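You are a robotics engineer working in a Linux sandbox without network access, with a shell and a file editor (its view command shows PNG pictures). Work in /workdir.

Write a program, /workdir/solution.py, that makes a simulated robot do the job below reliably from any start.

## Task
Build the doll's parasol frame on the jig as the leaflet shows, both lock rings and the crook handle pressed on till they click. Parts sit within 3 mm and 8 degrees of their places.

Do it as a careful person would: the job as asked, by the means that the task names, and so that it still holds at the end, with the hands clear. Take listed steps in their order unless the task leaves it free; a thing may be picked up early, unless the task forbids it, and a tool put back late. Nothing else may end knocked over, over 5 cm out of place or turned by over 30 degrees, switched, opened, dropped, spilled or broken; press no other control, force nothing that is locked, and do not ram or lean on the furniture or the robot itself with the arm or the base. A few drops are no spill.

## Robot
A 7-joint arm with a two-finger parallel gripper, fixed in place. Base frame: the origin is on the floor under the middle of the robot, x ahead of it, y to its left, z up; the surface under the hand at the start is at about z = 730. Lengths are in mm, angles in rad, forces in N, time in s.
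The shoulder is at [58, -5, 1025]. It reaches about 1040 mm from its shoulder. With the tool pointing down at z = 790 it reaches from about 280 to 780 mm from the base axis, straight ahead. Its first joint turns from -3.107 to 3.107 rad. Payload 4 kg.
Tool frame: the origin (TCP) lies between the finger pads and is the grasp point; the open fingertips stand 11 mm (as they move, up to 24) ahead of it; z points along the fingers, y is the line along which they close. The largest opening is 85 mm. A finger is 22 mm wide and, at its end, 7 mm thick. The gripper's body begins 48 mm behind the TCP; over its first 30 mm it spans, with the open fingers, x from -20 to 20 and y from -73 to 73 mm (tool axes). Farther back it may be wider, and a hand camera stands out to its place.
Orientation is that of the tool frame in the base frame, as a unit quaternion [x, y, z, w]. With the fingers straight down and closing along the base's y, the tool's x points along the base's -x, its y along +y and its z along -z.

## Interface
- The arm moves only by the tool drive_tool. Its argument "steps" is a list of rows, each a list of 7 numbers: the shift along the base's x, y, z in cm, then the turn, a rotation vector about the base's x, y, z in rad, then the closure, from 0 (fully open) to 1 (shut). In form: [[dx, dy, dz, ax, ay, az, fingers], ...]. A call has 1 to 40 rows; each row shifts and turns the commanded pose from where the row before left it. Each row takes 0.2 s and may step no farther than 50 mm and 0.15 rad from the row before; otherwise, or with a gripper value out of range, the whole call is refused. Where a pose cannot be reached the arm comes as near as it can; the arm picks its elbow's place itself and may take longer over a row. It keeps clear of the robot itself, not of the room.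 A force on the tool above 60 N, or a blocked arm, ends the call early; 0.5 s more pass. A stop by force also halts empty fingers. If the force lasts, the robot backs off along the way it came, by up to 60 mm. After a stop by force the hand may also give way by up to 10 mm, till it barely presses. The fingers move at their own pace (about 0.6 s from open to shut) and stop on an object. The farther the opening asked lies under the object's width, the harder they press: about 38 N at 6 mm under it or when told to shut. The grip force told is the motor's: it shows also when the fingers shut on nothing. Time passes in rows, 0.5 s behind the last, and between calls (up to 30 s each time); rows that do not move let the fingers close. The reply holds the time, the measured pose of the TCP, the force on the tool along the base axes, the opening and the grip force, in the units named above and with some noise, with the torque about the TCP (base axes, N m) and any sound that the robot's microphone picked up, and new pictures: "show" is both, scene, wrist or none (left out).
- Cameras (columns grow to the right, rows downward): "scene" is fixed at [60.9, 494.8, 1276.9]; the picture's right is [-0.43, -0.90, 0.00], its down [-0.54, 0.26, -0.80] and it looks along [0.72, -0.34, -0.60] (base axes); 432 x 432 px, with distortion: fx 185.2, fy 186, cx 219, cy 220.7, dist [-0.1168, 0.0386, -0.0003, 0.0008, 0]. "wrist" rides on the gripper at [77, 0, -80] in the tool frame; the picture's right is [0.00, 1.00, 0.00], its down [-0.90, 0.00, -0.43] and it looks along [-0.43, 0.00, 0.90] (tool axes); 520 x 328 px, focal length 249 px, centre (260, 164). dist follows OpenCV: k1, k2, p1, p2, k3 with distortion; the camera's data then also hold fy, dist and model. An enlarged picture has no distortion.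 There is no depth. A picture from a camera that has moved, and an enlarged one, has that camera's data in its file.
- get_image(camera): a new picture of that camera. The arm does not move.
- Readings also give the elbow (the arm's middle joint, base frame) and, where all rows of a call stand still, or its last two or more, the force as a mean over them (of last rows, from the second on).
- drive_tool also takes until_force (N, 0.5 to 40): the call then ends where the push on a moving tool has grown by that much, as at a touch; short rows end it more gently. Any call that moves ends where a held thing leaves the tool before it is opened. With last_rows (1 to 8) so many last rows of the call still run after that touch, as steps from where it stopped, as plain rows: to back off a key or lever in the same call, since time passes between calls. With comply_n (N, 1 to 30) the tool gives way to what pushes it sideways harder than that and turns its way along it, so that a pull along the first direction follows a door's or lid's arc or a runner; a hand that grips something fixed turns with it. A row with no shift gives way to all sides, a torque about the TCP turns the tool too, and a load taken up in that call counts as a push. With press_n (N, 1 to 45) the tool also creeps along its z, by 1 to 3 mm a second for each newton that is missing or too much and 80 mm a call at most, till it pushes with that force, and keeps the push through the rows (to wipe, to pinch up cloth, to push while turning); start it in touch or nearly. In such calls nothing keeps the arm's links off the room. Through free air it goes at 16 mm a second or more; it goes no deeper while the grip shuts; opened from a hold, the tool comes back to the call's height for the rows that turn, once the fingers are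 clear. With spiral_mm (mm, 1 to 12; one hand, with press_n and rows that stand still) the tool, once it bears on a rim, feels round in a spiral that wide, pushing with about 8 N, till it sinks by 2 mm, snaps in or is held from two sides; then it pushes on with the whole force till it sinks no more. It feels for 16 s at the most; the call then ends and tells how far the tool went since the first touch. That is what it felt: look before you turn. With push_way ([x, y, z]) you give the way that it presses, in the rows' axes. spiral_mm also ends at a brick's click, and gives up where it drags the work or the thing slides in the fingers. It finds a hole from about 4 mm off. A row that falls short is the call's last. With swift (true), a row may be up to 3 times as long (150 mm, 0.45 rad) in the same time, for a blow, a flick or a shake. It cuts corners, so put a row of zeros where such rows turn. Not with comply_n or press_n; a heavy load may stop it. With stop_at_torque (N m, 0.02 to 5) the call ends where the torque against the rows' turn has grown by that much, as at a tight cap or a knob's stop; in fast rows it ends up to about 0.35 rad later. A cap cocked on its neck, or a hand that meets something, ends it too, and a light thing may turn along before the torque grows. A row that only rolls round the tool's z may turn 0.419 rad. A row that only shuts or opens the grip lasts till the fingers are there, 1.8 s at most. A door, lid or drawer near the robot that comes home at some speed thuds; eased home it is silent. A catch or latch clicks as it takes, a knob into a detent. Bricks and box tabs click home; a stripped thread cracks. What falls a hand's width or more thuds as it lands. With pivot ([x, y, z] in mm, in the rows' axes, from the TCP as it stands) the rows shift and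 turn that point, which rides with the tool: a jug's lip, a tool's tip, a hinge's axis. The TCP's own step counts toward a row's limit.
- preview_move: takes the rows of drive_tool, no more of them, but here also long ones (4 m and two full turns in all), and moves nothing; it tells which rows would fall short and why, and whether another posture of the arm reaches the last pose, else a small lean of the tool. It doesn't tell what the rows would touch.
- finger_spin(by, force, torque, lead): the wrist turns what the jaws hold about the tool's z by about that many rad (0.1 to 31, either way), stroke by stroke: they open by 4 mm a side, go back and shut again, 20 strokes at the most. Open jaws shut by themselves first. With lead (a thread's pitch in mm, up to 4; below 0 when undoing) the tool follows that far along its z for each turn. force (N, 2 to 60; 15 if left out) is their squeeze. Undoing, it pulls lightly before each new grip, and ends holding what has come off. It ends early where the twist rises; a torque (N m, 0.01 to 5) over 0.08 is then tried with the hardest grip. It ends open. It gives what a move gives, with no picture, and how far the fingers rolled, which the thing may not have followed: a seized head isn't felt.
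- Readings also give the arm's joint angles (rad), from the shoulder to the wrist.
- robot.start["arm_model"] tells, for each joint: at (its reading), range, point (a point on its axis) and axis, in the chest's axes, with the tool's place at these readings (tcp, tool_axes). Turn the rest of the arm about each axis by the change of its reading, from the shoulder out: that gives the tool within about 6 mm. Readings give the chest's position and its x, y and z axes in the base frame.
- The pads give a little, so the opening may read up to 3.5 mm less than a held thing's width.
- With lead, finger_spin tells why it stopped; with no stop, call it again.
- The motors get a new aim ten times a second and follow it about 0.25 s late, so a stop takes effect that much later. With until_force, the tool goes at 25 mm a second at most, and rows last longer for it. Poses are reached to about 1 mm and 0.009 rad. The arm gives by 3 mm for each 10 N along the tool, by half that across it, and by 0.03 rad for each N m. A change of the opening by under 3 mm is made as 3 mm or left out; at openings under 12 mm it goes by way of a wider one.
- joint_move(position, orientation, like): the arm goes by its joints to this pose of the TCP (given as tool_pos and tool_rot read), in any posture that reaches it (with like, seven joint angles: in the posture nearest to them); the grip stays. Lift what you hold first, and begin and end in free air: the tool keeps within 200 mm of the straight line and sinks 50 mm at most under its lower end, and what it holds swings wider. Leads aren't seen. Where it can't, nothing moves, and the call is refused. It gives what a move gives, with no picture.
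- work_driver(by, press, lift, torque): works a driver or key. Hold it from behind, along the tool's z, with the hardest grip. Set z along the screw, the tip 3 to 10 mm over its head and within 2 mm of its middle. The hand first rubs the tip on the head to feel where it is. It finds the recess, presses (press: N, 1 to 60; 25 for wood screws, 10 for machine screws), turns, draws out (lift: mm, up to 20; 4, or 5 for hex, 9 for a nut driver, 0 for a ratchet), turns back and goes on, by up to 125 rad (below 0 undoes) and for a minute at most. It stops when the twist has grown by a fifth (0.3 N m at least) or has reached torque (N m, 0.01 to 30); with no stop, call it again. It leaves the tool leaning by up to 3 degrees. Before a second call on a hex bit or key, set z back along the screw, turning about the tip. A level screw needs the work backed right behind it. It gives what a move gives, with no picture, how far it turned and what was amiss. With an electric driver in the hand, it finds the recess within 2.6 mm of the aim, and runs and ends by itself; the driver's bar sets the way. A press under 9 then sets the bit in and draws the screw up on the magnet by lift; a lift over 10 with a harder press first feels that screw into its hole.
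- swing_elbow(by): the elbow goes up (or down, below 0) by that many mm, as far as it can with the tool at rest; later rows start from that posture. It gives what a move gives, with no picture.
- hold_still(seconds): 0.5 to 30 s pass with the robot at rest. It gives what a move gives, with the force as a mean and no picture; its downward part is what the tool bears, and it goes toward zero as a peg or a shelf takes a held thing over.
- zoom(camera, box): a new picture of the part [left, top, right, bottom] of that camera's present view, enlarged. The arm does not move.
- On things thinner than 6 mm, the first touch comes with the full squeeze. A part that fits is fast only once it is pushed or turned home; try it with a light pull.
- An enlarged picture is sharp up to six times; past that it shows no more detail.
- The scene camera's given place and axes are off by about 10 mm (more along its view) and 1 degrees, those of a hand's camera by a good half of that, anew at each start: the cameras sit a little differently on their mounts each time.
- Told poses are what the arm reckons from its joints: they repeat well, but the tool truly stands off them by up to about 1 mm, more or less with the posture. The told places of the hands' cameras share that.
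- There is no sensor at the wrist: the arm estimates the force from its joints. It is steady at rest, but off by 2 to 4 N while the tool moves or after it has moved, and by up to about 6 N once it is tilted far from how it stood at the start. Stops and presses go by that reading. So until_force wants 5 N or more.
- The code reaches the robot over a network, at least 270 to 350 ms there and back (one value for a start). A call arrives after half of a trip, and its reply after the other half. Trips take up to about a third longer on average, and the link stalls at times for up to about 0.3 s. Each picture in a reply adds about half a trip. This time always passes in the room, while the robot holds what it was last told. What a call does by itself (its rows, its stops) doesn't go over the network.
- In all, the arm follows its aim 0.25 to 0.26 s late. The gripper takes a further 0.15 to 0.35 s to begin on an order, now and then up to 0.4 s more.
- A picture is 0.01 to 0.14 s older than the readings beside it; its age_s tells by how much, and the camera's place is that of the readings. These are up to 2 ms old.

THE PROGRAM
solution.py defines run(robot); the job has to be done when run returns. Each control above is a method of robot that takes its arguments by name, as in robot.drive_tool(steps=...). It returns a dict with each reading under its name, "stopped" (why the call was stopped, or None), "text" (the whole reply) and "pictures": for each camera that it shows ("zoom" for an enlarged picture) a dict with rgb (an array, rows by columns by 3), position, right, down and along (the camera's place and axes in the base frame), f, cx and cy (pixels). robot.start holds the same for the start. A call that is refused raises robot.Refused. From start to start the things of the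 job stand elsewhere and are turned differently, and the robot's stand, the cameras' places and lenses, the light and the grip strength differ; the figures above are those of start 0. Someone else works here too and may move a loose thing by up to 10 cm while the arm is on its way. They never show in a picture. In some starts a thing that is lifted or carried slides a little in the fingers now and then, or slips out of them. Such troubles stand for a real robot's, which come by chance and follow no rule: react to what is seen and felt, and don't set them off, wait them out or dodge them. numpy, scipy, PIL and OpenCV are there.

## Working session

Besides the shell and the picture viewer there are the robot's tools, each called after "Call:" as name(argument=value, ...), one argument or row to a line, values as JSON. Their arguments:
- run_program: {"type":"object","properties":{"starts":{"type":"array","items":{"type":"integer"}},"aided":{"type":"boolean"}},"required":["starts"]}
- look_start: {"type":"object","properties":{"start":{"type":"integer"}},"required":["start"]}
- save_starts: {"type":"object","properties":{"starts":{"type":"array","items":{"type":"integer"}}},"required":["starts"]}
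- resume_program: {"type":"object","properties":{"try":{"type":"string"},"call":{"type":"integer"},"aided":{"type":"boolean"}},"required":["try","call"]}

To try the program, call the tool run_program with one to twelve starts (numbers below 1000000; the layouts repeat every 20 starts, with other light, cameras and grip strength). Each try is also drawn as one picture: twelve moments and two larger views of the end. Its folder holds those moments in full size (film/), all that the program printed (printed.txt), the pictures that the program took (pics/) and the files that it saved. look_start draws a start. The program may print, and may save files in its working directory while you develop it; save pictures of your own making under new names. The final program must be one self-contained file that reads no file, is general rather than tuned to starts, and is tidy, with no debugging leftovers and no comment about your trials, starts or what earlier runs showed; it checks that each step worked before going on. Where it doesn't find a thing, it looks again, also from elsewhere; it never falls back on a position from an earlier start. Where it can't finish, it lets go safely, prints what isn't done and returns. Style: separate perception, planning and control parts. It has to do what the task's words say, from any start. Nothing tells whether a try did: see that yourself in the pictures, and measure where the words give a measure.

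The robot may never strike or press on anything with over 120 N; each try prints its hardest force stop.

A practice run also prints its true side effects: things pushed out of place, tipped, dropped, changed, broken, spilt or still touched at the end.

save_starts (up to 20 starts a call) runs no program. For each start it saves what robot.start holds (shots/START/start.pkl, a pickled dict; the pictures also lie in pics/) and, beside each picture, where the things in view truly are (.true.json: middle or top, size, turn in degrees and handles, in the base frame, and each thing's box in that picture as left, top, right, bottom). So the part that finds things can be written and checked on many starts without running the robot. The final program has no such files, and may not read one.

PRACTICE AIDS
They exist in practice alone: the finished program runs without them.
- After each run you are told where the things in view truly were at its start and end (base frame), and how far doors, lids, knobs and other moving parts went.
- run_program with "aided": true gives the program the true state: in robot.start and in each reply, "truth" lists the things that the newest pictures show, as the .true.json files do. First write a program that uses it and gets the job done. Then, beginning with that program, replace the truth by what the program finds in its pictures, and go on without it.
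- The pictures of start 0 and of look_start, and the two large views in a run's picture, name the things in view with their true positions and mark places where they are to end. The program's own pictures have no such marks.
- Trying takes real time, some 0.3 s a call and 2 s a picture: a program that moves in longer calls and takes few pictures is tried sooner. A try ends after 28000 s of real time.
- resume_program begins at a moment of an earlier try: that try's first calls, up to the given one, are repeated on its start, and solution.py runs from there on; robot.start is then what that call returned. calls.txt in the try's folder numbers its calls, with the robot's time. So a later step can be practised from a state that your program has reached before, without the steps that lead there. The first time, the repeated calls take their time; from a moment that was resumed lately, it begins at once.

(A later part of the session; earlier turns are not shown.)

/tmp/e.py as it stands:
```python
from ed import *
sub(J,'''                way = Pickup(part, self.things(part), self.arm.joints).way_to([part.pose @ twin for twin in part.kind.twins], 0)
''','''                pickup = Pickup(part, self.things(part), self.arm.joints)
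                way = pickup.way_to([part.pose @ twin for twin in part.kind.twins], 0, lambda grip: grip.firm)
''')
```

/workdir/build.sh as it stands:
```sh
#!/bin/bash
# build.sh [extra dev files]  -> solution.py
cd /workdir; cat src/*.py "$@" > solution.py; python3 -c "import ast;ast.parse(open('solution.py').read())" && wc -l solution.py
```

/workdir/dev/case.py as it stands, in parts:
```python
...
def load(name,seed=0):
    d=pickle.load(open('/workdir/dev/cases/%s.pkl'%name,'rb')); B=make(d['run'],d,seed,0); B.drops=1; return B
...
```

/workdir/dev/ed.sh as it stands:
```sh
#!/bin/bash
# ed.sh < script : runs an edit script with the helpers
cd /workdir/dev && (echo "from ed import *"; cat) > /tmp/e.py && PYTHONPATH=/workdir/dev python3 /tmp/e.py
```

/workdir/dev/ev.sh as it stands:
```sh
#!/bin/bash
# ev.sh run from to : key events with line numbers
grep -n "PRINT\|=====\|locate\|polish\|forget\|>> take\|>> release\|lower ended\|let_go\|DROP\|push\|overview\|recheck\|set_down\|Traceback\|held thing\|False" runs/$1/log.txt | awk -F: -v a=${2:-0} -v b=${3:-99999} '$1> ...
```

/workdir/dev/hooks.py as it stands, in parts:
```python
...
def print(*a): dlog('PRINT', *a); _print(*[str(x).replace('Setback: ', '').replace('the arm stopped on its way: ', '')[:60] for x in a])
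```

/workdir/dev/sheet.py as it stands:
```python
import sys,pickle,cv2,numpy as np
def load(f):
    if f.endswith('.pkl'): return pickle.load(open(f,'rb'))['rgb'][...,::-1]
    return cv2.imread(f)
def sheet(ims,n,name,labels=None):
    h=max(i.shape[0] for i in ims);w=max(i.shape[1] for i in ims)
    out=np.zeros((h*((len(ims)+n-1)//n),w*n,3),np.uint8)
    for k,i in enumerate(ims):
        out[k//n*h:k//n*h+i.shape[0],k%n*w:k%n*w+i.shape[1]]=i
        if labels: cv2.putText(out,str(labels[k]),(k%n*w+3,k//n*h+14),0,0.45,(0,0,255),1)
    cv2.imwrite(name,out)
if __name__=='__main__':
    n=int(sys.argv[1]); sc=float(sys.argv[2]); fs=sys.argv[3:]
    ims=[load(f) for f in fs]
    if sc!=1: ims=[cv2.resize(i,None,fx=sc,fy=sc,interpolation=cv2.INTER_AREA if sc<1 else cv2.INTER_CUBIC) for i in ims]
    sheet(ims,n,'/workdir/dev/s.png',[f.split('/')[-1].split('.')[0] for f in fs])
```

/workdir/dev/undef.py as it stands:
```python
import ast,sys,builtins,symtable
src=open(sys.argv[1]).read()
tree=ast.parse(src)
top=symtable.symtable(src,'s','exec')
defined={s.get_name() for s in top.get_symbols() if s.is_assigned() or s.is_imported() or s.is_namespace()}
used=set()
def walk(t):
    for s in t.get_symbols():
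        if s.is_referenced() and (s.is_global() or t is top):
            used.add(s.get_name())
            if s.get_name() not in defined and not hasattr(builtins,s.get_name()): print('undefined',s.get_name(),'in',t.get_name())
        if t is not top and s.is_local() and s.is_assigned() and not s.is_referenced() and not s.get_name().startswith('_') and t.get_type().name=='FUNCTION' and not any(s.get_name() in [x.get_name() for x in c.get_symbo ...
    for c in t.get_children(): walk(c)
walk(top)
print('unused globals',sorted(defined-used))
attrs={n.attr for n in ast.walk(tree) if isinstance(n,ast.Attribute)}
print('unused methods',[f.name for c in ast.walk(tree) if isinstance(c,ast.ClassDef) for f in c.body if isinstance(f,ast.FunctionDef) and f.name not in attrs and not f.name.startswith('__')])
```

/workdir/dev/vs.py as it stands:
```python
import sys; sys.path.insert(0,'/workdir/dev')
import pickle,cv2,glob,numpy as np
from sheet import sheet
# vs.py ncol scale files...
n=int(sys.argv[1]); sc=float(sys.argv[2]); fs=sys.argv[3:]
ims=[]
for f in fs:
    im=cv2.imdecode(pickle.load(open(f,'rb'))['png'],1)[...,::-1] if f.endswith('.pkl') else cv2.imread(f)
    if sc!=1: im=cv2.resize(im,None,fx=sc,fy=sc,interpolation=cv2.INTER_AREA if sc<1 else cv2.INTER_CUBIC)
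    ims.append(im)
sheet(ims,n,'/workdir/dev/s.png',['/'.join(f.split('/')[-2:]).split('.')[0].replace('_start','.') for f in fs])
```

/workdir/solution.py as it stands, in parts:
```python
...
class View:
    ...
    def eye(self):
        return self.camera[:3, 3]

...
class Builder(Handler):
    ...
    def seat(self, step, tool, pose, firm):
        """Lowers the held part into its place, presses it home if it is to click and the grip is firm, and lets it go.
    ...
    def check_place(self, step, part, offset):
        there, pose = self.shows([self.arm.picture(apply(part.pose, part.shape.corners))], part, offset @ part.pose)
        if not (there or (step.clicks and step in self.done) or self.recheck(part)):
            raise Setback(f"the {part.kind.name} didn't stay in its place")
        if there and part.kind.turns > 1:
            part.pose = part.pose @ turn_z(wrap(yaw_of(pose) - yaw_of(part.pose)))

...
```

View /workdir/runs/035_start114/film.png

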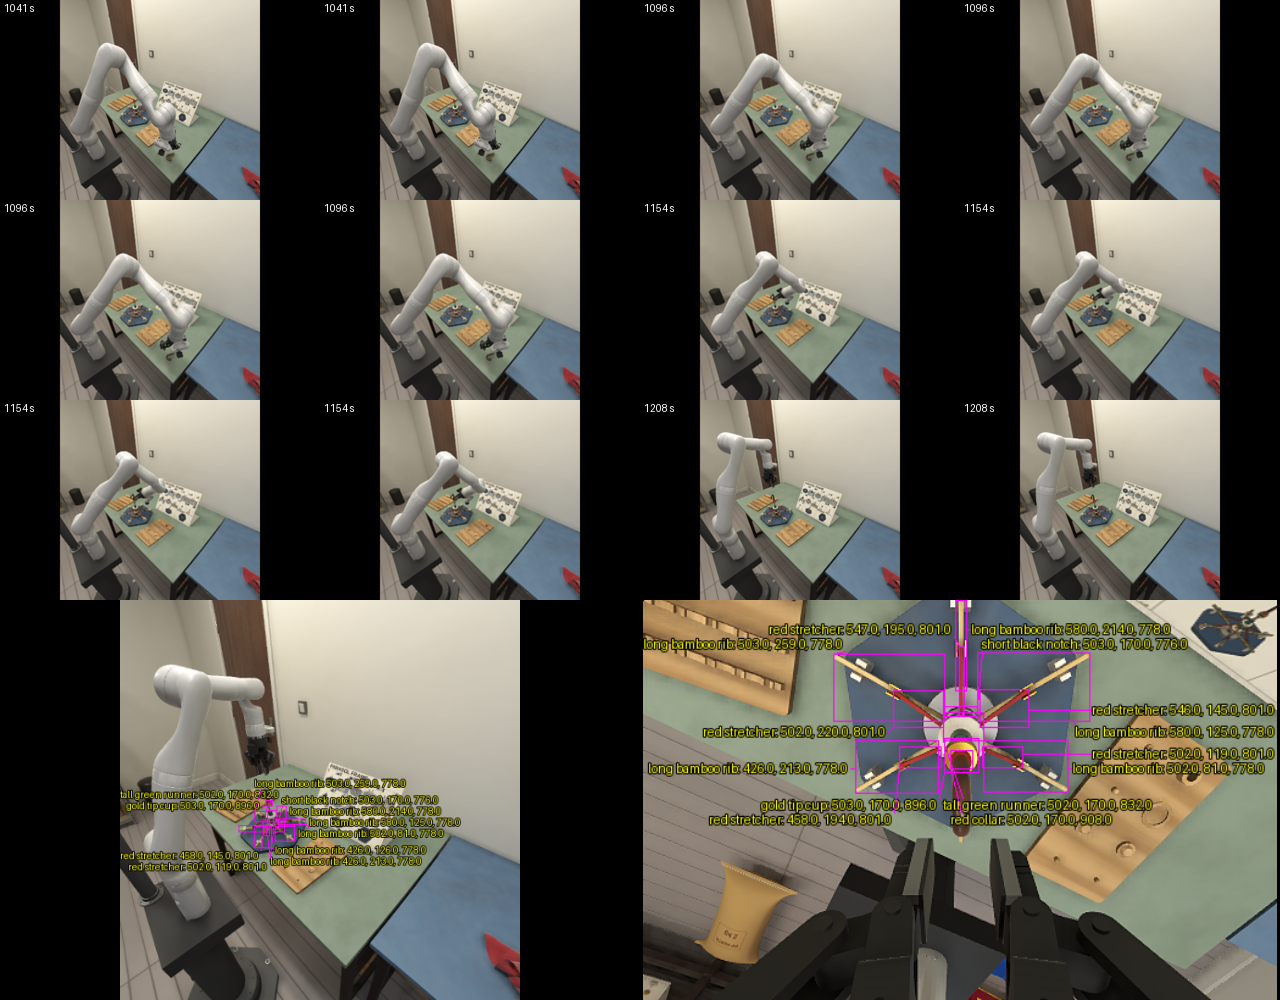

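```bash
cd /workdir && dev/ed.sh <<'E'
sub(J,'''                    self.seat(step, pose @ way.grip.pose, pose, True)
''','''                    if self.seat(step, pose @ way.grip.pose, pose, True):
                        self.check_place(step, part, np.eye(4))
''')
E
./build.sh dev/hooks.py && python3 dev/undef.py solution.py | grep -v "unused local"; rm -rf dev/src_037; cp -r src dev/src_037
```

```text
2781 solution.py
unused globals ['run']
unused methods []
```

Call:
run_program(
  starts=[120,123,127,130,132,136,138,139,128,134,126,133],
  aided=true,
)

```text
start 120: the simulator could not run this start; take another

start 123: the program ran to its end; ended at 1080 s after 362 calls; force stops 0; side effects: none; picture: runs/037_start123/film.png
truly, at the start (base frame, mm): short black notch middle [477.0, 194.0, 754.0], turned 41.0 degrees; yellow stop sleeve middle [569.0, 325.0, 753.0], turned -45.0 degrees; tall green runner middle [588.0, 104.0, 752.0], turned 78.0 degrees; gold tip cup middle [660.0, 180.0, 736.0], turned -20.0 degrees; red collar middle [619.0, 374.0, 751.0], turned -45.0 degrees; long bamboo rib middle [230.0, 715.0, 760.0], turned 55.0 degrees; long bamboo rib middle [258.0, 695.0, 760.0], turned 55.0 degrees; red stretcher middle [178.0, 582.0, 755.0], turned 55.0 degrees; white lock ring middle [520.0, 275.0, 752.0], turned -45.0 degrees; white lock ring middle [579.0, 216.0, 752.0], turned -45.0 degrees; crook handle middle [684.0, 309.0, 774.0], turned -45.0 degrees; blue frame jig middle [376.0, 475.0, 830.0], turned -45.0 degrees; hub board middle [574.0, 270.0, 743.0], turned -45.0 degrees
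truly, at the end (base frame, mm): tall green runner middle [376.0, 476.0, 832.0], turned 135.0 degrees; gold tip cup middle [376.0, 476.0, 896.0], turned 12.0 degrees; red collar middle [376.0, 476.0, 908.0], turned -1.0 degrees; long bamboo rib middle [353.0, 389.0, 778.0], turned -105.0 degrees; red stretcher middle [363.0, 427.0, 801.0], turned -105.0 degrees; long bamboo rib middle [291.0, 453.0, 778.0], turned -165.0 degrees; red stretcher middle [328.0, 463.0, 801.0], turned -165.0 degrees; long bamboo rib middle [314.0, 538.0, 778.0], turned 135.0 degrees; red stretcher middle [341.0, 512.0, 801.0], turned 135.0 degrees; long bamboo rib middle [399.0, 560.0, 778.0], turned 75.0 degrees; red stretcher middle [390.0, 524.0, 801.0], turned 75.0 degrees; long bamboo rib middle [463.0, 498.0, 778.0], turned 15.0 degrees; red stretcher middle [425.0, 488.0, 801.0], turned 15.0 degrees; long bamboo rib middle [439.0, 413.0, 778.0], turned -45.0 degrees; white lock ring middle [377.0, 475.0, 783.0], turned 0.0 degrees; white lock ring middle [376.0, 476.0, 829.0], turned -15.0 degrees
The frame is built.

start 127: the simulator could not run this start; take another

start 130: the program ran to its end; ended at 1171 s after 388 calls; force stops 0; side effects: none; picture: runs/037_start130/film.png
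truly, at the start (base frame, mm): short black notch middle [442.0, -73.0, 754.0], turned -90.0 degrees; yellow stop sleeve middle [582.0, -73.0, 753.0], turned -90.0 degrees; tall green runner middle [533.0, -241.0, 752.0], turned -85.0 degrees; gold tip cup middle [730.0, -117.0, 736.0], turned 156.0 degrees; red collar middle [652.0, -73.0, 751.0], turned -90.0 degrees; long bamboo rib middle [601.0, 573.0, 760.0], turned -7.0 degrees; red stretcher middle [463.0, 589.0, 755.0], turned -7.0 degrees; long bamboo rib middle [597.0, 540.0, 760.0], turned -7.0 degrees; red stretcher middle [460.0, 555.0, 755.0], turned -7.0 degrees; long bamboo rib middle [593.0, 506.0, 760.0], turned -7.0 degrees; red stretcher middle [456.0, 522.0, 755.0], turned -7.0 degrees; long bamboo rib middle [590.0, 472.0, 760.0], turned -7.0 degrees; red stretcher middle [452.0, 488.0, 755.0], turned -7.0 degrees; long bamboo rib middle [586.0, 438.0, 760.0], turned -7.0 degrees; red stretcher middle [448.0, 454.0, 755.0], turned -7.0 degrees; long bamboo rib middle [582.0, 405.0, 760.0], turned -7.0 degrees
truly, at the end (base frame, mm): short black notch middle [552.0, 170.0, 776.0], turned -29.0 degrees; tall green runner middle [552.0, 170.0, 832.0], turned -31.0 degrees; gold tip cup middle [553.0, 170.0, 896.0], turned -128.0 degrees; red collar middle [552.0, 171.0, 908.0], turned -75.0 degrees; long bamboo rib middle [475.0, 126.0, 778.0], turned -150.0 degrees; red stretcher middle [508.0, 145.0, 801.0], turned -150.0 degrees; long bamboo rib middle [476.0, 215.0, 778.0], turned 150.0 degrees; red stretcher middle [509.0, 196.0, 801.0], turned 151.0 degrees; long bamboo rib middle [552.0, 258.0, 778.0], turned 90.0 degrees; red stretcher middle [553.0, 221.0, 801.0], turned 90.0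 degrees; long bamboo rib middle [629.0, 215.0, 778.0], turned 30.0 degrees; red stretcher middle [596.0, 195.0, 801.0], turned 31.0 degrees; long bamboo rib middle [630.0, 126.0, 778.0], turned -30.0 degrees; red stretcher middle [596.0, 145.0, 801.0], turned -29.0 degrees; long bamboo rib middle [553.0, 82.0, 778.0], turned -90.0 degrees; white lock ring middle [552.0, 170.0, 783.0], turned -73.0 degrees
The frame is built.

start 132: the simulator could not run this start; take another

start 136: the simulator could not run this start; take another

start 138: the program ran to its end; ended at 1067 s after 361 calls; force stops 0; side effects: none; picture: runs/037_start138/film.png
truly, at the start (base frame, mm): short black notch middle [492.0, -73.0, 754.0], turned -90.0 degrees; yellow stop sleeve middle [632.0, -73.0, 753.0], turned -90.0 degrees; tall green runner middle [429.0, -160.0, 758.0], turned 47.0 degrees; gold tip cup middle [529.0, -276.0, 736.0], turned -96.0 degrees; long bamboo rib middle [615.0, 585.0, 760.0], turned 2.0 degrees; red stretcher middle [476.0, 580.0, 755.0], turned 2.0 degrees; long bamboo rib middle [616.0, 551.0, 760.0], turned 2.0 degrees; red stretcher middle [478.0, 546.0, 755.0], turned 2.0 degrees; long bamboo rib middle [618.0, 517.0, 760.0], turned 2.0 degrees; red stretcher middle [479.0, 512.0, 755.0], turned 2.0 degrees; long bamboo rib middle [619.0, 483.0, 760.0], turned 2.0 degrees; red stretcher middle [480.0, 478.0, 755.0], turned 2.0 degrees; long bamboo rib middle [620.0, 449.0, 760.0], turned 2.0 degrees; red stretcher middle [481.0, 444.0, 755.0], turned 2.0 degrees; long bamboo rib middle [621.0, 415.0, 760.0], turned 2.0 degrees; red stretcher middle [483.0, 410.0, 755.0], turned 2.0 degrees
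truly, at the end (base frame, mm): short black notch middle [602.0, 170.0, 776.0], turned -89.0 degrees; tall green runner middle [602.0, 170.0, 832.0], turned -30.0 degrees; gold tip cup middle [602.0, 170.0, 896.0], turned -49.0 degrees; red collar middle [602.0, 170.0, 908.0], turned -74.0 degrees; long bamboo rib middle [526.0, 126.0, 778.0], turned -150.0 degrees; red stretcher middle [558.0, 145.0, 801.0], turned -150.0 degrees; long bamboo rib middle [525.0, 215.0, 778.0], turned 150.0 degrees; red stretcher middle [559.0, 195.0, 801.0], turned 150.0 degrees; long bamboo rib middle [602.0, 259.0, 778.0], turned 90.0 degrees; red stretcher middle [602.0, 221.0, 801.0], turned 90.0 degrees; long bamboo rib middle [679.0, 215.0, 778.0], turned 30.0 degrees; red stretcher middle [646.0, 196.0, 801.0], turned 30.0 degrees; long bamboo rib middle [680.0, 126.0, 778.0], turned -30.0 degrees; red stretcher middle [646.0, 145.0, 801.0], turned -29.0 degrees; long bamboo rib middle [602.0, 81.0, 778.0], turned -90.0 degrees; white lock ring middle [602.0, 170.0, 783.0], turned -74.0 degrees
The frame is built.

start 139: the program ran to its end; ended at 1005 s after 360 calls; force stops 0; side effects: none; picture: runs/037_start139/film.png
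truly, at the start (base frame, mm): short black notch middle [407.0, -197.0, 742.0], turned 103.0 degrees; yellow stop sleeve middle [582.0, -23.0, 753.0], turned -90.0 degrees; tall green runner middle [718.0, -61.0, 752.0], turned 25.0 degrees; gold tip cup middle [610.0, -190.0, 736.0], turned -172.0 degrees; long bamboo rib middle [596.0, 610.0, 760.0], turned 5.0 degrees; red stretcher middle [458.0, 597.0, 755.0], turned 5.0 degrees; long bamboo rib middle [599.0, 576.0, 760.0], turned 5.0 degrees; red stretcher middle [461.0, 563.0, 755.0], turned 5.0 degrees; long bamboo rib middle [603.0, 543.0, 760.0], turned 5.0 degrees; red stretcher middle [464.0, 529.0, 755.0], turned 5.0 degrees; long bamboo rib middle [606.0, 509.0, 760.0], turned 5.0 degrees; red stretcher middle [468.0, 496.0, 755.0], turned 5.0 degrees; long bamboo rib middle [609.0, 475.0, 760.0], turned 5.0 degrees; red stretcher middle [471.0, 462.0, 755.0], turned 5.0 degrees; long bamboo rib middle [612.0, 441.0, 760.0], turned 5.0 degrees; red stretcher middle [474.0, 428.0, 755.0], turned 5.0 degrees
truly, at the end (base frame, mm): short black notch middle [552.0, 220.0, 776.0], turned 92.0 degrees; tall green runner middle [552.0, 220.0, 832.0], turned 89.0 degrees; gold tip cup middle [552.0, 220.0, 896.0], turned -134.0 degrees; red collar middle [552.0, 220.0, 908.0], turned -60.0 degrees; long bamboo rib middle [475.0, 176.0, 778.0], turned -150.0 degrees; red stretcher middle [508.0, 195.0, 801.0], turned -150.0 degrees; long bamboo rib middle [475.0, 265.0, 778.0], turned 150.0 degrees; red stretcher middle [508.0, 246.0, 801.0], turned 150.0 degrees; long bamboo rib middle [552.0, 308.0, 778.0], turned 90.0 degrees; red stretcher middle [552.0, 271.0, 801.0], turned 90.0 degrees; long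 bamboo rib middle [629.0, 265.0, 778.0], turned 30.0 degrees; red stretcher middle [596.0, 246.0, 801.0], turned 30.0 degrees; long bamboo rib middle [629.0, 176.0, 778.0], turned -30.0 degrees; red stretcher middle [596.0, 195.0, 801.0], turned -30.0 degrees; long bamboo rib middle [552.0, 132.0, 778.0], turned -90.0 degrees; white lock ring middle [552.0, 220.0, 783.0], turned -75.0 degrees
The frame is built.

start 128: the program ran to its end; ended at 1733 s after 464 calls; force stops 0; side effects: none; picture: runs/037_start128/film.png
truly, at the start (base frame, mm): short black notch middle [391.0, -94.0, 749.0], turned 14.0 degrees; yellow stop sleeve middle [589.0, -75.0, 753.0], turned -89.0 degrees; tall green runner middle [395.0, -172.0, 759.0], turned -174.0 degrees; gold tip cup middle [467.0, -249.0, 736.0], turned -139.0 degrees; red collar middle [659.0, -74.0, 751.0], turned -89.0 degrees; long bamboo rib middle [585.0, 566.0, 760.0], turned 4.0 degrees; red stretcher middle [447.0, 558.0, 755.0], turned 4.0 degrees; long bamboo rib middle [587.0, 533.0, 760.0], turned 4.0 degrees; red stretcher middle [449.0, 524.0, 755.0], turned 4.0 degrees; long bamboo rib middle [589.0, 499.0, 760.0], turned 4.0 degrees; red stretcher middle [451.0, 490.0, 755.0], turned 4.0 degrees; long bamboo rib middle [592.0, 465.0, 760.0], turned 4.0 degrees; red stretcher middle [453.0, 456.0, 755.0], turned 4.0 degrees; long bamboo rib middle [594.0, 431.0, 760.0], turned 4.0 degrees; red stretcher middle [455.0, 422.0, 755.0], turned 4.0 degrees; long bamboo rib middle [596.0, 397.0, 760.0], turned 4.0 degrees
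truly, at the end (base frame, mm): short black notch middle [552.0, 170.0, 776.0], turned 90.0 degrees; yellow stop sleeve middle [589.0, -75.0, 753.0], turned -89.0 degrees; tall green runner middle [395.0, -172.0, 759.0], turned -174.0 degrees; gold tip cup middle [467.0, -249.0, 736.0], turned -139.0 degrees; red collar middle [659.0, -74.0, 751.0], turned -89.0 degrees; long bamboo rib middle [552.0, 608.0, 741.0], turned 27.0 degrees; red stretcher middle [447.0, 558.0, 755.0], turned 4.0 degrees; long bamboo rib middle [475.0, 214.0, 778.0], turned 150.0 degrees; red stretcher middle [449.0, 524.0, 755.0], turned 4.0 degrees; long bamboo rib middle [551.0, 259.0, 778.0], turned 90.0 degrees; red stretcher middle [451.0, 490.0, 755.0], turned 4.0 degrees; long bamboo rib middle [629.0, 214.0, 778.0], turned 30.0 degrees; red stretcher middle [453.0, 456.0, 755.0], turned 4.0 degrees; long bamboo rib middle [628.0, 126.0, 778.0], turned -30.0 degrees; red stretcher middle [455.0, 422.0, 755.0], turned 4.0 degrees; long bamboo rib middle [553.0, 81.0, 778.0], turned -90.0 degrees
stopped in row 9: the held thing left the tool; the commande
the rib lies where it can't be gripped
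no rib is to be seen
no rib is to be seen
no rib is to be seen
no rib is to be seen
no rib is to be seen
no rib is to be seen
Stopped: no rib is to be seen
Not done: rib, lock ring, sleeve, runner, stretcher, stretch

start 134: the program ran to its end; ended at 1040 s after 347 calls; force stops 0; side effects: none; picture: runs/037_start134/film.png
truly, at the start (base frame, mm): short black notch middle [461.0, -241.0, 742.0], turned 30.0 degrees; yellow stop sleeve middle [532.0, -73.0, 753.0], turned -90.0 degrees; tall green runner middle [596.0, -242.0, 752.0], turned 163.0 degrees; gold tip cup middle [367.0, -176.0, 748.0], turned -142.0 degrees; red collar middle [602.0, -73.0, 751.0], turned -90.0 degrees; long bamboo rib middle [559.0, 596.0, 760.0], turned 9.0 degrees; red stretcher middle [422.0, 573.0, 755.0], turned 9.0 degrees; long bamboo rib middle [565.0, 563.0, 760.0], turned 9.0 degrees; red stretcher middle [428.0, 540.0, 755.0], turned 9.0 degrees; long bamboo rib middle [570.0, 529.0, 760.0], turned 9.0 degrees; red stretcher middle [433.0, 506.0, 755.0], turned 9.0 degrees; long bamboo rib middle [576.0, 495.0, 760.0], turned 9.0 degrees; red stretcher middle [439.0, 473.0, 755.0], turned 9.0 degrees; long bamboo rib middle [581.0, 462.0, 760.0], turned 9.0 degrees; red stretcher middle [445.0, 439.0, 755.0], turned 9.0 degrees; long bamboo rib middle [587.0, 428.0, 760.0], turned 9.0 degrees
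truly, at the end (base frame, mm): short black notch middle [502.0, 170.0, 776.0], turned 91.0 degrees; tall green runner middle [502.0, 171.0, 832.0], turned -149.0 degrees; gold tip cup middle [502.0, 171.0, 896.0], turned -95.0 degrees; red collar middle [502.0, 171.0, 908.0], turned -44.0 degrees; long bamboo rib middle [426.0, 127.0, 778.0], turned -150.0 degrees; red stretcher middle [458.0, 146.0, 801.0], turned -150.0 degrees; long bamboo rib middle [425.0, 215.0, 778.0], turned 150.0 degrees; red stretcher middle [458.0, 196.0, 801.0], turned 150.0 degrees; long bamboo rib middle [502.0, 259.0, 778.0], turned 90.0 degrees; red stretcher middle [502.0, 221.0, 801.0], turned 90.0 degrees; long bamboo rib middle [578.0, 215.0, 778.0], turned 30.0 degrees; red stretcher middle [546.0, 196.0, 801.0], turned 30.0 degrees; long bamboo rib middle [578.0, 127.0, 778.0], turned -30.0 degrees; red stretcher middle [546.0, 145.0, 801.0], turned -30.0 degrees; long bamboo rib middle [502.0, 82.0, 778.0], turned -90.0 degrees; red stretcher middle [502.0, 120.0, 801.0], turned -90.0 degrees
The frame is built.

start 126: the program ran to its end; ended at 1243 s after 413 calls; force stops 0; side effects: none; picture: runs/037_start126/film.png
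truly, at the start (base frame, mm): short black notch middle [767.0, -220.0, 748.0], turned 69.0 degrees; yellow stop sleeve middle [632.0, -123.0, 753.0], turned -90.0 degrees; tall green runner middle [429.0, -195.0, 758.0], turned -100.0 degrees; gold tip cup middle [483.0, -307.0, 736.0], turned -116.0 degrees; red collar middle [702.0, -123.0, 751.0], turned -90.0 degrees; long bamboo rib middle [661.0, 525.0, 760.0], turned -12.0 degrees; red stretcher middle [525.0, 554.0, 755.0], turned -12.0 degrees; long bamboo rib middle [654.0, 492.0, 760.0], turned -12.0 degrees; red stretcher middle [518.0, 520.0, 755.0], turned -12.0 degrees; long bamboo rib middle [647.0, 459.0, 760.0], turned -12.0 degrees; red stretcher middle [511.0, 487.0, 755.0], turned -12.0 degrees; long bamboo rib middle [640.0, 425.0, 760.0], turned -12.0 degrees; red stretcher middle [504.0, 454.0, 755.0], turned -12.0 degrees; long bamboo rib middle [633.0, 392.0, 760.0], turned -12.0 degrees; red stretcher middle [497.0, 420.0, 755.0], turned -12.0 degrees; long bamboo rib middle [626.0, 359.0, 760.0], turned -12.0 degrees
truly, at the end (base frame, mm): short black notch middle [602.0, 120.0, 776.0], turned 149.0 degrees; tall green runner middle [602.0, 120.0, 832.0], turned 31.0 degrees; gold tip cup middle [603.0, 120.0, 896.0], turned -27.0 degrees; red collar middle [602.0, 121.0, 908.0], turned -61.0 degrees; long bamboo rib middle [526.0, 76.0, 778.0], turned -150.0 degrees; red stretcher middle [558.0, 94.0, 801.0], turned -150.0 degrees; long bamboo rib middle [527.0, 164.0, 778.0], turned 150.0 degrees; red stretcher middle [558.0, 146.0, 801.0], turned 150.0 degrees; long bamboo rib middle [603.0, 209.0, 778.0], turned 90.0 degrees; red stretcher middle [603.0, 171.0, 801.0],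 turned 90.0 degrees; long bamboo rib middle [679.0, 165.0, 778.0], turned 30.0 degrees; red stretcher middle [646.0, 146.0, 801.0], turned 30.0 degrees; long bamboo rib middle [679.0, 75.0, 778.0], turned -30.0 degrees; red stretcher middle [646.0, 95.0, 801.0], turned -30.0 degrees; long bamboo rib middle [602.0, 32.0, 778.0], turned -90.0 degrees; white lock ring middle [602.0, 120.0, 783.0], turned -75.0 degrees
stopped in row 7: the held thing left the tool; the commande
stopped in row 6: the held thing left the tool; the commande
The frame is built.

start 133: the program ran to its end; ended at 1069 s after 365 calls; force stops 0; side effects: none; picture: runs/037_start133/film.png
truly, at the start (base frame, mm): short black notch middle [442.0, -73.0, 754.0], turned -90.0 degrees; yellow stop sleeve middle [582.0, -73.0, 753.0], turned -90.0 degrees; tall green runner middle [555.0, -233.0, 752.0], turned -32.0 degrees; gold tip cup middle [675.0, -247.0, 736.0], turned -117.0 degrees; red collar middle [652.0, -73.0, 751.0], turned -90.0 degrees; long bamboo rib middle [587.0, 560.0, 760.0], turned -4.0 degrees; red stretcher middle [448.0, 571.0, 755.0], turned -4.0 degrees; long bamboo rib middle [584.0, 527.0, 760.0], turned -4.0 degrees; red stretcher middle [446.0, 537.0, 755.0], turned -4.0 degrees; long bamboo rib middle [582.0, 493.0, 760.0], turned -4.0 degrees; red stretcher middle [443.0, 503.0, 755.0], turned -4.0 degrees; long bamboo rib middle [579.0, 459.0, 760.0], turned -4.0 degrees; red stretcher middle [441.0, 469.0, 755.0], turned -4.0 degrees; long bamboo rib middle [577.0, 425.0, 760.0], turned -4.0 degrees; red stretcher middle [438.0, 435.0, 755.0], turned -4.0 degrees; long bamboo rib middle [574.0, 391.0, 760.0], turned -4.0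 degrees
truly, at the end (base frame, mm): short black notch middle [552.0, 170.0, 776.0], turned -90.0 degrees; tall green runner middle [552.0, 170.0, 832.0], turned 30.0 degrees; gold tip cup middle [552.0, 171.0, 896.0], turned -59.0 degrees; red collar middle [552.0, 170.0, 908.0], turned -59.0 degrees; long bamboo rib middle [475.0, 126.0, 778.0], turned -150.0 degrees; red stretcher middle [508.0, 145.0, 801.0], turned -150.0 degrees; long bamboo rib middle [476.0, 214.0, 778.0], turned 149.0 degrees; red stretcher middle [508.0, 195.0, 801.0], turned 149.0 degrees; long bamboo rib middle [551.0, 259.0, 778.0], turned 90.0 degrees; red stretcher middle [551.0, 221.0, 801.0], turned 90.0 degrees; long bamboo rib middle [628.0, 214.0, 778.0], turned 30.0 degrees; red stretcher middle [596.0, 195.0, 801.0], turned 30.0 degrees; long bamboo rib middle [629.0, 125.0, 778.0], turned -30.0 degrees; red stretcher middle [595.0, 144.0, 801.0], turned -30.0 degrees; long bamboo rib middle [552.0, 83.0, 778.0], turned -90.0 degrees; red stretcher middle [552.0, 120.0, 801.0], turned -90.0 degrees
stopped in row 6: the held thing left the tool; the commande
The frame is built.
```

```bash
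cd /workdir; python3 dev/chk.py 037_start123 037_start130 037_start138 037_start139 037_start128 037_start134 037_start126 037_start133; for s in 120 127 132 136; do ls runs/037_start$s 2>/dev/null | wc -l; tail -2 runs/037_start$s/log.txt 2>/dev/null| cut -c1-200; done; ls runs | tr '\n' ' '; df -h /workdir | tail -1; free -g | head -2
```

```text
037_start123 16/20 rib 2.7mm 1deg snaps 3 1079.6 The frame is built. 
037_start126 19/20 rib 2.2mm 0deg snaps 3 1242.6 The frame is built. {'slip': 2}
037_start128 10/20 cup 427.5mm 0deg snaps 0 1732.5 Not done: rib, lock  {'slip': 1, "the rib lies where it can't be gripped": 1, 'no rib is to be seen': 6, 'Stopped: no rib is to be seen': 1}
037_start130 18/20 rib 2.5mm 1deg snaps 3 1171.1 The frame is built. 
037_start133 17/20 rib 1.3mm 0deg snaps 3 1068.4 The frame is built. {'slip': 1}
037_start134 17/20 rib 2.5mm 0deg snaps 3 1039.7 The frame is built. 
037_start138 17/20 rib 2.2mm 0deg snaps 3 1066.8 The frame is built. 
037_start139 20/20 handle 36.0mm 2deg snaps 3 1004.8 The frame is built. 
153
  #202 591.1s drive_tool8 up60  pos [ 461.5 -390.4  860.5] F [ 1.5 -0.5 -0.4] w 14.7  
  #203 592.5s swing_elbow {'by': 300} pos [ 461.7 -390.3  860.4] F [ 2.3 -0.7  0.7] w 14.7  out of reach, approached as far as the arm can: row 1
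161
fit60 take stretcher True d [-0.05 -0.55  0.2  -0.19 -0.25 -0.06] | 1.23 1.23 1.23 0.99 1.10
  #241 711.5s drive_tool2 up1  pos [119.2 601.7 811.2] F [ 0.3 -1.2 -0.4] w 16.0  
151
  #216 578.6s drive_tool1 up0  pos [100.9 589.5 775.4] F [-1.1  0.1  0.2] w 4.0  
  #217 581.6s drive_tool6 up38  pos [100.4 589.1 813.7] F [-0.2  0.2 -0.2] w 4.0  
149
>> take runner at [639. 255. 758.] up [0.25 0.15 0.96] w 21.0 at [18.  0. 47.] z [-0.71 -0.   -0.71] cost 1.7 waycost 0.5
  #220 613.4s swing_elbow {'by': 300} pos [336.6 505.4 857.4] F [-2.2  1.1 -0.1] w 29.4  out of reach, approached as far as the arm can: row 1
002_start1 003_start0 004_start0 005_start10 006_start10 007_start10 008_start10 009_start19 010_start10 011_start10 012_start0 012_start1 012_start2 012_start3 012_start4 012_start5 012_start6 012_start7 012_start8 012_start9 013_start10 013_start11 013_start12 013_start13 013_start14 013_start15 013_start16 013_start17 013_start18 013_start19 014_start10 014_start4 015_start10 015_start4 016_start4 017_start4 018_start10 019_start0 019_start10 019_start3 019_start7 020_start0 021_start3 022_start0 022_start1 022_start10 022_start15 022_start17 022_start2 022_start6 022_start7 023_start0 023_start15 023_start3 023_start6 024_start3 025_start11 025_start4 025_start5 025_start6 025_start8 025_start9 026_start12 026_start13 026_start14 026_start16 026_start18 026_start19 027_start0 027_start10 027_start12 027_start18 027_start3 027_start7 028_start18 029_start18 030_start18 031_start18 032_start101 032_start102 032_start104 032_start105 032_start106 032_start108 032_start109 032_start111 032_start113 032_start114 032_start115 032_start117 033_start114 034_start108 035_start114 036_start108 037_start120 037_start123 037_start126 037_start127 037_start128 037_start130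 037_start132 037_start133 037_start134 037_start136 037_start138 037_start139 /dev/vda        252G  5.6G   76G   7% /
               total        used        free      shared  buff/cache   available
Mem:               3           0           3           0           0           3
```

```bash
cd /workdir && W=190 dev/ev.sh 037_start128 | sed -n '20,75p'
```

```text
138:= 3 rib
139:take rib at [592 464 760] up [0 0 1] w 5.0 at [52 0 17] z [-0.07 0 -1 ] cost 0.0 waycost 0.9
154:<< lower ended -0.5 False
155:release at [567 178 774] up [-0.01 0 1 ] tool z [-0.06 -0.04 -1 ]
162:= 4 rib
163:take rib at [590 498 760] up [0 0 1] w 5.0 at [50 0 17] z [0 0 -1] cost 0.0 waycost 1.1
178:<< lower ended -0.4 False
179:release at [553 186 774] up [-0.01 0 1 ] tool z [0 -0.01 -1 ]
186:= 5 rib
187:take rib at [587 532 760] up [0 0 1] w 5.0 at [95 0 19] z [0.21 0 -0.98] cost 1.2 waycost 1.8
202:<< lower ended 0.5 False
203:release at [539 178 774] up [-0.01 0 1 ] tool z [-0.18 0.1 -0.98]
210:= 6 rib
211:take rib at [585 566 760] up [0 0 1] w 5.0 at [90 0 23] z [0.37 0 -0.93] cost 2.7 waycost 1.3
220: #138 358.4s drive_tool38 up154 pos [580 537 969.9] F [-1.3 0.8 0.6] w 0.0 stopped in row 9: the held thing left the tool heard: thud
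222:PRINT the arm stopped on its way: stopped in row 9: the held thing left the tool; the commanded pose is now the measured one
224:forget rib [-23 0 11]
246:fit38 locate rib none mid [679.49 524.22 741.61] up [-0.1 0.02 -0.99] | 0.37/0.17/0 0.37/0.18/16 0.36/0.17/3 0.34/0.17/21 0.29/0.10/15 0.29/0.10/4
254:fit39 locate rib none mid [680.29 533.24 749.12] up [-0.19 0.95 0.24] | 0.33/0.15/0 0.32/0.15/2 0.31/0.16/28 0.31/0.15/27 0.24/0.07/11 0.23/0.07/9
255:overview 
273:fit40 locate rib none mid [681.54 521.58 740.79] up [0.03 -0.68 0.73] | 0.38/0.24/0 0.30/0.05/9 0.29/0.04/22 0.27/0.04/22 0.24/0.03/9 0.22/0.03/20
281:fit41 locate rib FOUND mid [683.87 522.27 737.07] up [-0.04 0.97 0.24] | 0.72/0.55/0* 0.40/0.26/13 0.40/0.26/9 0.34/0.16/20 0.24/0.06/26 0.20/0.03/25
285:fit42 polish rib FOUND mid [684.49 506.69 735.51] up [-0.02 0.99 0.17] moved 16 | 0.93/0.75 rival 0.93/166 0.89/157
286:= 6 rib
288:forget rib [684 507 736]
290:PRINT the rib lies where it can't be gripped
305:recheck 
311:fit47 polish stretcher FOUND mid [447.66 557.27 754.89] up [0 -0.02 -1 ] moved 0 | 1.10/0.82 rival 0.97/89 0.97/89
317:fit48 locate rib none mid [642.03 541.9 769.45] up [0.5 -0.68 -0.53] | 0.37/0.16/0 0.36/0.15/24 0.36/0.15/3 0.35/0.14/13 0.35/0.14/19 0.35/0.15/16
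323:fit49 locate rib none mid [651.38 549.52 774.92] up [0.52 0.74 0.42] | 0.54/0.33/0 0.54/0.32/1 0.43/0.21/26 0.42/0.21/13 0.42/0.21/20 0.40/0.19/21
324:overview 
339:fit50 locate rib none mid [643.01 502.02 778.03] up [-0.64 -0.25 -0.72] | 0.31/0.13/0 0.30/0.11/23 0.30/0.12/11 0.29/0.11/11 0.29/0.10/22 0.28/0.10/24
345:fit51 locate rib none mid [653.63 535.66 766.95] up [0.36 0.79 0.49] | 0.48/0.30/0 0.46/0.29/22 0.43/0.25/18 0.40/0.21/14 0.39/0.21/17 0.38/0.20/19
351:fit52 locate rib none mid [468.71 -180.59 785.41] up [-0.67 0.59 0.45] | 0.30/0.11/0 0.29/0.09/13 0.28/0.08/9 0.28/0.09/15 0.27/0.07/4 0.27/0.08/17
352:= 6 rib
354:PRINT no rib is to be seen
375:fit57 locate rib FOUND mid [647.39 543.96 776.99] up [-0.56 -0.74 0.37] | 0.52/0.31/0* 0.49/0.29/18 0.44/0.24/16 0.40/0.21/23 0.40/0.19/13 0.40/0.20/22
379:fit58 polish rib none mid [644.3 535.03 780.11] up [0.53 -0.74 -0.41] moved 162 | 0.48/0.31 rival 0.47/24 0.44/17
386:fit59 locate rib none mid [637.95 538.23 771.4 ] up [-0.55 0.49 -0.68] | 0.37/0.18/0 0.37/0.18/11 0.36/0.18/24 0.35/0.16/15 0.33/0.15/4 0.32/0.14/20
387:overview 
402:fit60 locate rib none mid [615.17 -123.6 745.41] up [0.06 0.69 -0.72] | 0.26/0.10/0 0.26/0.11/25 0.26/0.10/6 0.26/0.10/18 0.26/0.09/25 0.26/0.10/13
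408:fit61 locate rib none mid [442.83 -113.54 790.96] up [-0.78 0.5 -0.38] | 0.42/0.24/0 0.39/0.22/18 0.39/0.20/17 0.36/0.19/17 0.32/0.13/8 0.31/0.13/19
416:fit62 locate rib none mid [615.07 -125.08 742.84] up [0.01 0.32 -0.95] | 0.28/0.09/0 0.28/0.10/4 0.28/0.09/26 0.28/0.10/4 0.28/0.09/18 0.27/0.09/18
422:fit63 locate rib none mid [586.6 -126.66 738.13] up [-0.01 -0.01 -1 ] | 0.33/0.16/0 0.30/0.13/3 0.29/0.15/18 0.27/0.10/13 0.26/0.12/14 0.25/0.11/11
423:= 6 rib
425:PRINT no rib is to be seen
447:fit68 locate rib none mid [744.67 401.41 742.96] up [0.06 0.97 -0.22] | 0.03/0.02/0 0.03/0.02/153 0.03/0.02/6 0.03/0.02/5 0.03/0.02/154 0.03/0.02/9
454:fit69 locate rib none mid [911.03 436.65 783.78] up [-0.68 0.73 0.07] | 0.02/0.01/0 0.02/0.01/16 0.02/0.01/8 0.02/0.01/12 0.02/0.01/6 0.02/0.01/8
455:overview 
467:fit70 locate rib none mid [620.18 -124.02 747.34] up [-0.01 0.67 0.74] | 0.32/0.09/0 0.32/0.09/21 0.32/0.08/25 0.29/0.07/7 0.29/0.08/25 0.29/0.08/19
473:fit71 locate rib none mid [626.58 -111.02 738.93] up [0 0.18 -0.98] | 0.36/0.18/0 0.31/0.17/18 0.30/0.12/4 0.27/0.13/8 0.26/0.13/17 0.24/0.11/19
479:fit72 locate rib none mid [476.51 -181.9 794.01] up [-0.79 0.17 0.59] | 0.29/0.11/0 0.29/0.10/3 0.28/0.10/153 0.27/0.10/6 0.27/0.12/7 0.25/0.12/153
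485:fit73 locate rib none mid [625 -124.53 741.16] up [0.03 0.53 -0.85] | 0.29/0.08/0 0.29/0.07/9 0.29/0.08/24 0.28/0.07/21 0.27/0.08/27 0.27/0.06/22
486:= 6 rib
488:PRINT no rib is to be seen
503:recheck 
```

```bash
cd /workdir && (dmesg 2>/dev/null | tail -5); nproc; cat > dev/t2.py <<'E'
import sys,glob,pickle,numpy as np
run,kind=sys.argv[1],sys.argv[2]; a,b=int(sys.argv[3]),int(sys.argv[4]); last=None
for n in range(a,b+1):
    d=pickle.load(open('runs/%s/v%03d.pkl'%(run,n),'rb'))
    T=[(t['centre'],t['yaw'],t['tilt']) for t in d['truth'] or [] if kind in t['name'] and not (kind=='rib' and t['centre'][2]==778)]
    if T!=last: print(n,T)
    last=T
E
sed -n 218,292p runs/037_start128/log.txt | grep -a "pic\|identify" | cut -c1-110 | head -40
```

```text
2
  pic42 #141 zoom 1.0 view-aim [0.64 0.27 0.21] q [ 1.05  0.97  0.62  0.76 -0.48  1.37 -0.12]
  pic43 #143 zoom 1.0 view-aim [1.68 0.51 0.37] q [ 1.08  1.06  1.    0.68 -0.87  1.49 -2.88]
  pic44 #145 zoom 1.0 view-aim [ 0.15 -0.09 -0.16] q [ 0.78  1.    0.67  0.82 -0.99  1.45 -1.57]
>> identify rib [[652.0, 462.0, 791.0], [679.0, 601.0, 733.0]]
  pic45 #148 zoom 2.4 view-aim [ 1.59 -1.12  0.19] q [1.04 1.09 0.4  0.79 0.08 0.95 2.2 ]
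  pic46 #151 zoom 2.5 view-aim [ 0.68  1.78 -0.37] q [ 0.66  1.19  0.59  0.6  -1.08  1.29 -1.79]
>> identify rib [[680.0, 601.0, 731.0], [652.0, 463.0, 792.0]]
  pic47 #154 zoom 2.4 view-aim [ 1.83 -1.55 -0.61] q [1.04 1.09 0.41 0.78 0.06 0.96 2.21]
  pic48 #157 zoom 2.5 view-aim [ 0.55  0.71 -0.64] q [ 0.66  1.19  0.6   0.61 -1.09  1.29 -1.79]
  pic49 #160 zoom 1.0 view-aim [-0.83 -0.31  0.51] q [ 0.73  0.29  0.19  1.28 -0.48  1.68  1.8 ]
  pic50 #162 zoom 1.0 view-aim [-0.88 -0.45  0.22] q [ 0.36  0.27  0.36  1.31 -0.51  1.72  1.89]
  pic51 #164 zoom 1.0 view-aim [ 0.16  0.95 -0.06] q [ 0.    0.3   0.56  1.3  -0.55  1.78  2.  ]
  pic52 #166 zoom 1.0 view-aim [0.37 0.86 0.12] q [-0.38  0.37  0.78  1.25 -0.63  1.86  2.11]
  pic53 #168 zoom 1.0 view-aim [-0.86  0.04 -0.22] q [-0.82  0.46  0.91  1.16 -0.72  1.95  2.18]
>> identify rib [[691.0, 588.0, 731.0], [660.0, 445.0, 778.0]]
  pic54 #170 zoom 2.4 view-aim [-0.78 -0.62  0.86] q [0.93 1.06 0.12 0.83 0.39 0.93 2.07]
  pic55 #173 zoom 2.2 view-aim [-0.74 -1.42  0.2 ] q [ 0.58  1.17  0.38  0.62 -0.88  1.23 -1.8 ]
>> identify rib [[690.0, 591.0, 731.0], [668.0, 444.0, 764.0]]
  pic56 #176 zoom 2.3 view-aim [-0.92  0.5   1.19] q [0.92 1.08 0.12 0.81 0.39 0.93 2.07]
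  pic57 #179 zoom 2.0 view-aim [ 0.45  0.81 -0.43] q [ 0.56  1.2   0.33  0.56 -0.84  1.24 -1.82]
  pic58 #182 zoom 2.5 view-aim [1.96 1.12 0.32] q [0.93 1.12 0.15 0.76 0.34 0.94 2.09]
```

```bash
cd /workdir && python3 dev/t2.py 037_start128 rib 42 75 | cut -c1-200; python3 dev/vs.py 2 1.3 runs/037_start128/f041_locate*  runs/037_start128/f041?_locate* runs/037_start128/f042c_* runs/037_start128/f049a_* 2>&1 | tail -1; ls runs/037_start128 | grep "^f04[129]"
```

```text
42 [([552.0, 608.0, 741.0], 27.0, 90)]

f041a_locate_rib.jpg
f041b_locate_rib.jpg
f042a_polish_rib.jpg
f042b_polish_rib.jpg
f042c_polish_rib.jpg
f049a_locate_rib.jpg
f049b_locate_rib.jpg
```

```bash
cd /workdir && python3 dev/vs.py 2 1.3 runs/037_start128/f041a_*  runs/037_start128/f041b_* runs/037_start128/f042c_* runs/037_start128/f049a_*; python3 - <<'E'
import pickle
d=pickle.load(open('/workdir/runs/037_start128/v058.pkl','rb'))
for t in d['truth']:
    if 'rib' in t['name'] or 'rack' in t['name']: print({k:v for k,v in t.items() if k!='box'})
E
```

```text
{'name': 'long bamboo rib', 'centre': [552.0, 608.0, 741.0], 'size': [152.0, 12.0, 16.0], 'yaw': 27.0, 'tilt': 90, 'foot_top_z': [726.0, 755.0]}
{'name': 'long bamboo rib', 'centre': [475.0, 214.0, 778.0], 'size': [152.0, 12.0, 16.0], 'yaw': 150.0, 'tilt': 0, 'foot_top_z': [770.0, 786.0]}
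{'name': 'long bamboo rib', 'centre': [551.0, 259.0, 778.0], 'size': [152.0, 12.0, 16.0], 'yaw': 90.0, 'tilt': 0, 'foot_top_z': [770.0, 786.0]}
{'name': 'long bamboo rib', 'centre': [629.0, 214.0, 778.0], 'size': [152.0, 12.0, 16.0], 'yaw': 30.0, 'tilt': 0, 'foot_top_z': [770.0, 786.0]}
{'name': 'long bamboo rib', 'centre': [628.0, 126.0, 778.0], 'size': [152.0, 12.0, 16.0], 'yaw': -30.0, 'tilt': 0, 'foot_top_z': [770.0, 786.0]}
{'name': 'long bamboo rib', 'centre': [553.0, 81.0, 778.0], 'size': [152.0, 12.0, 16.0], 'yaw': -90.0, 'tilt': 0, 'foot_top_z': [770.0, 786.0]}
```

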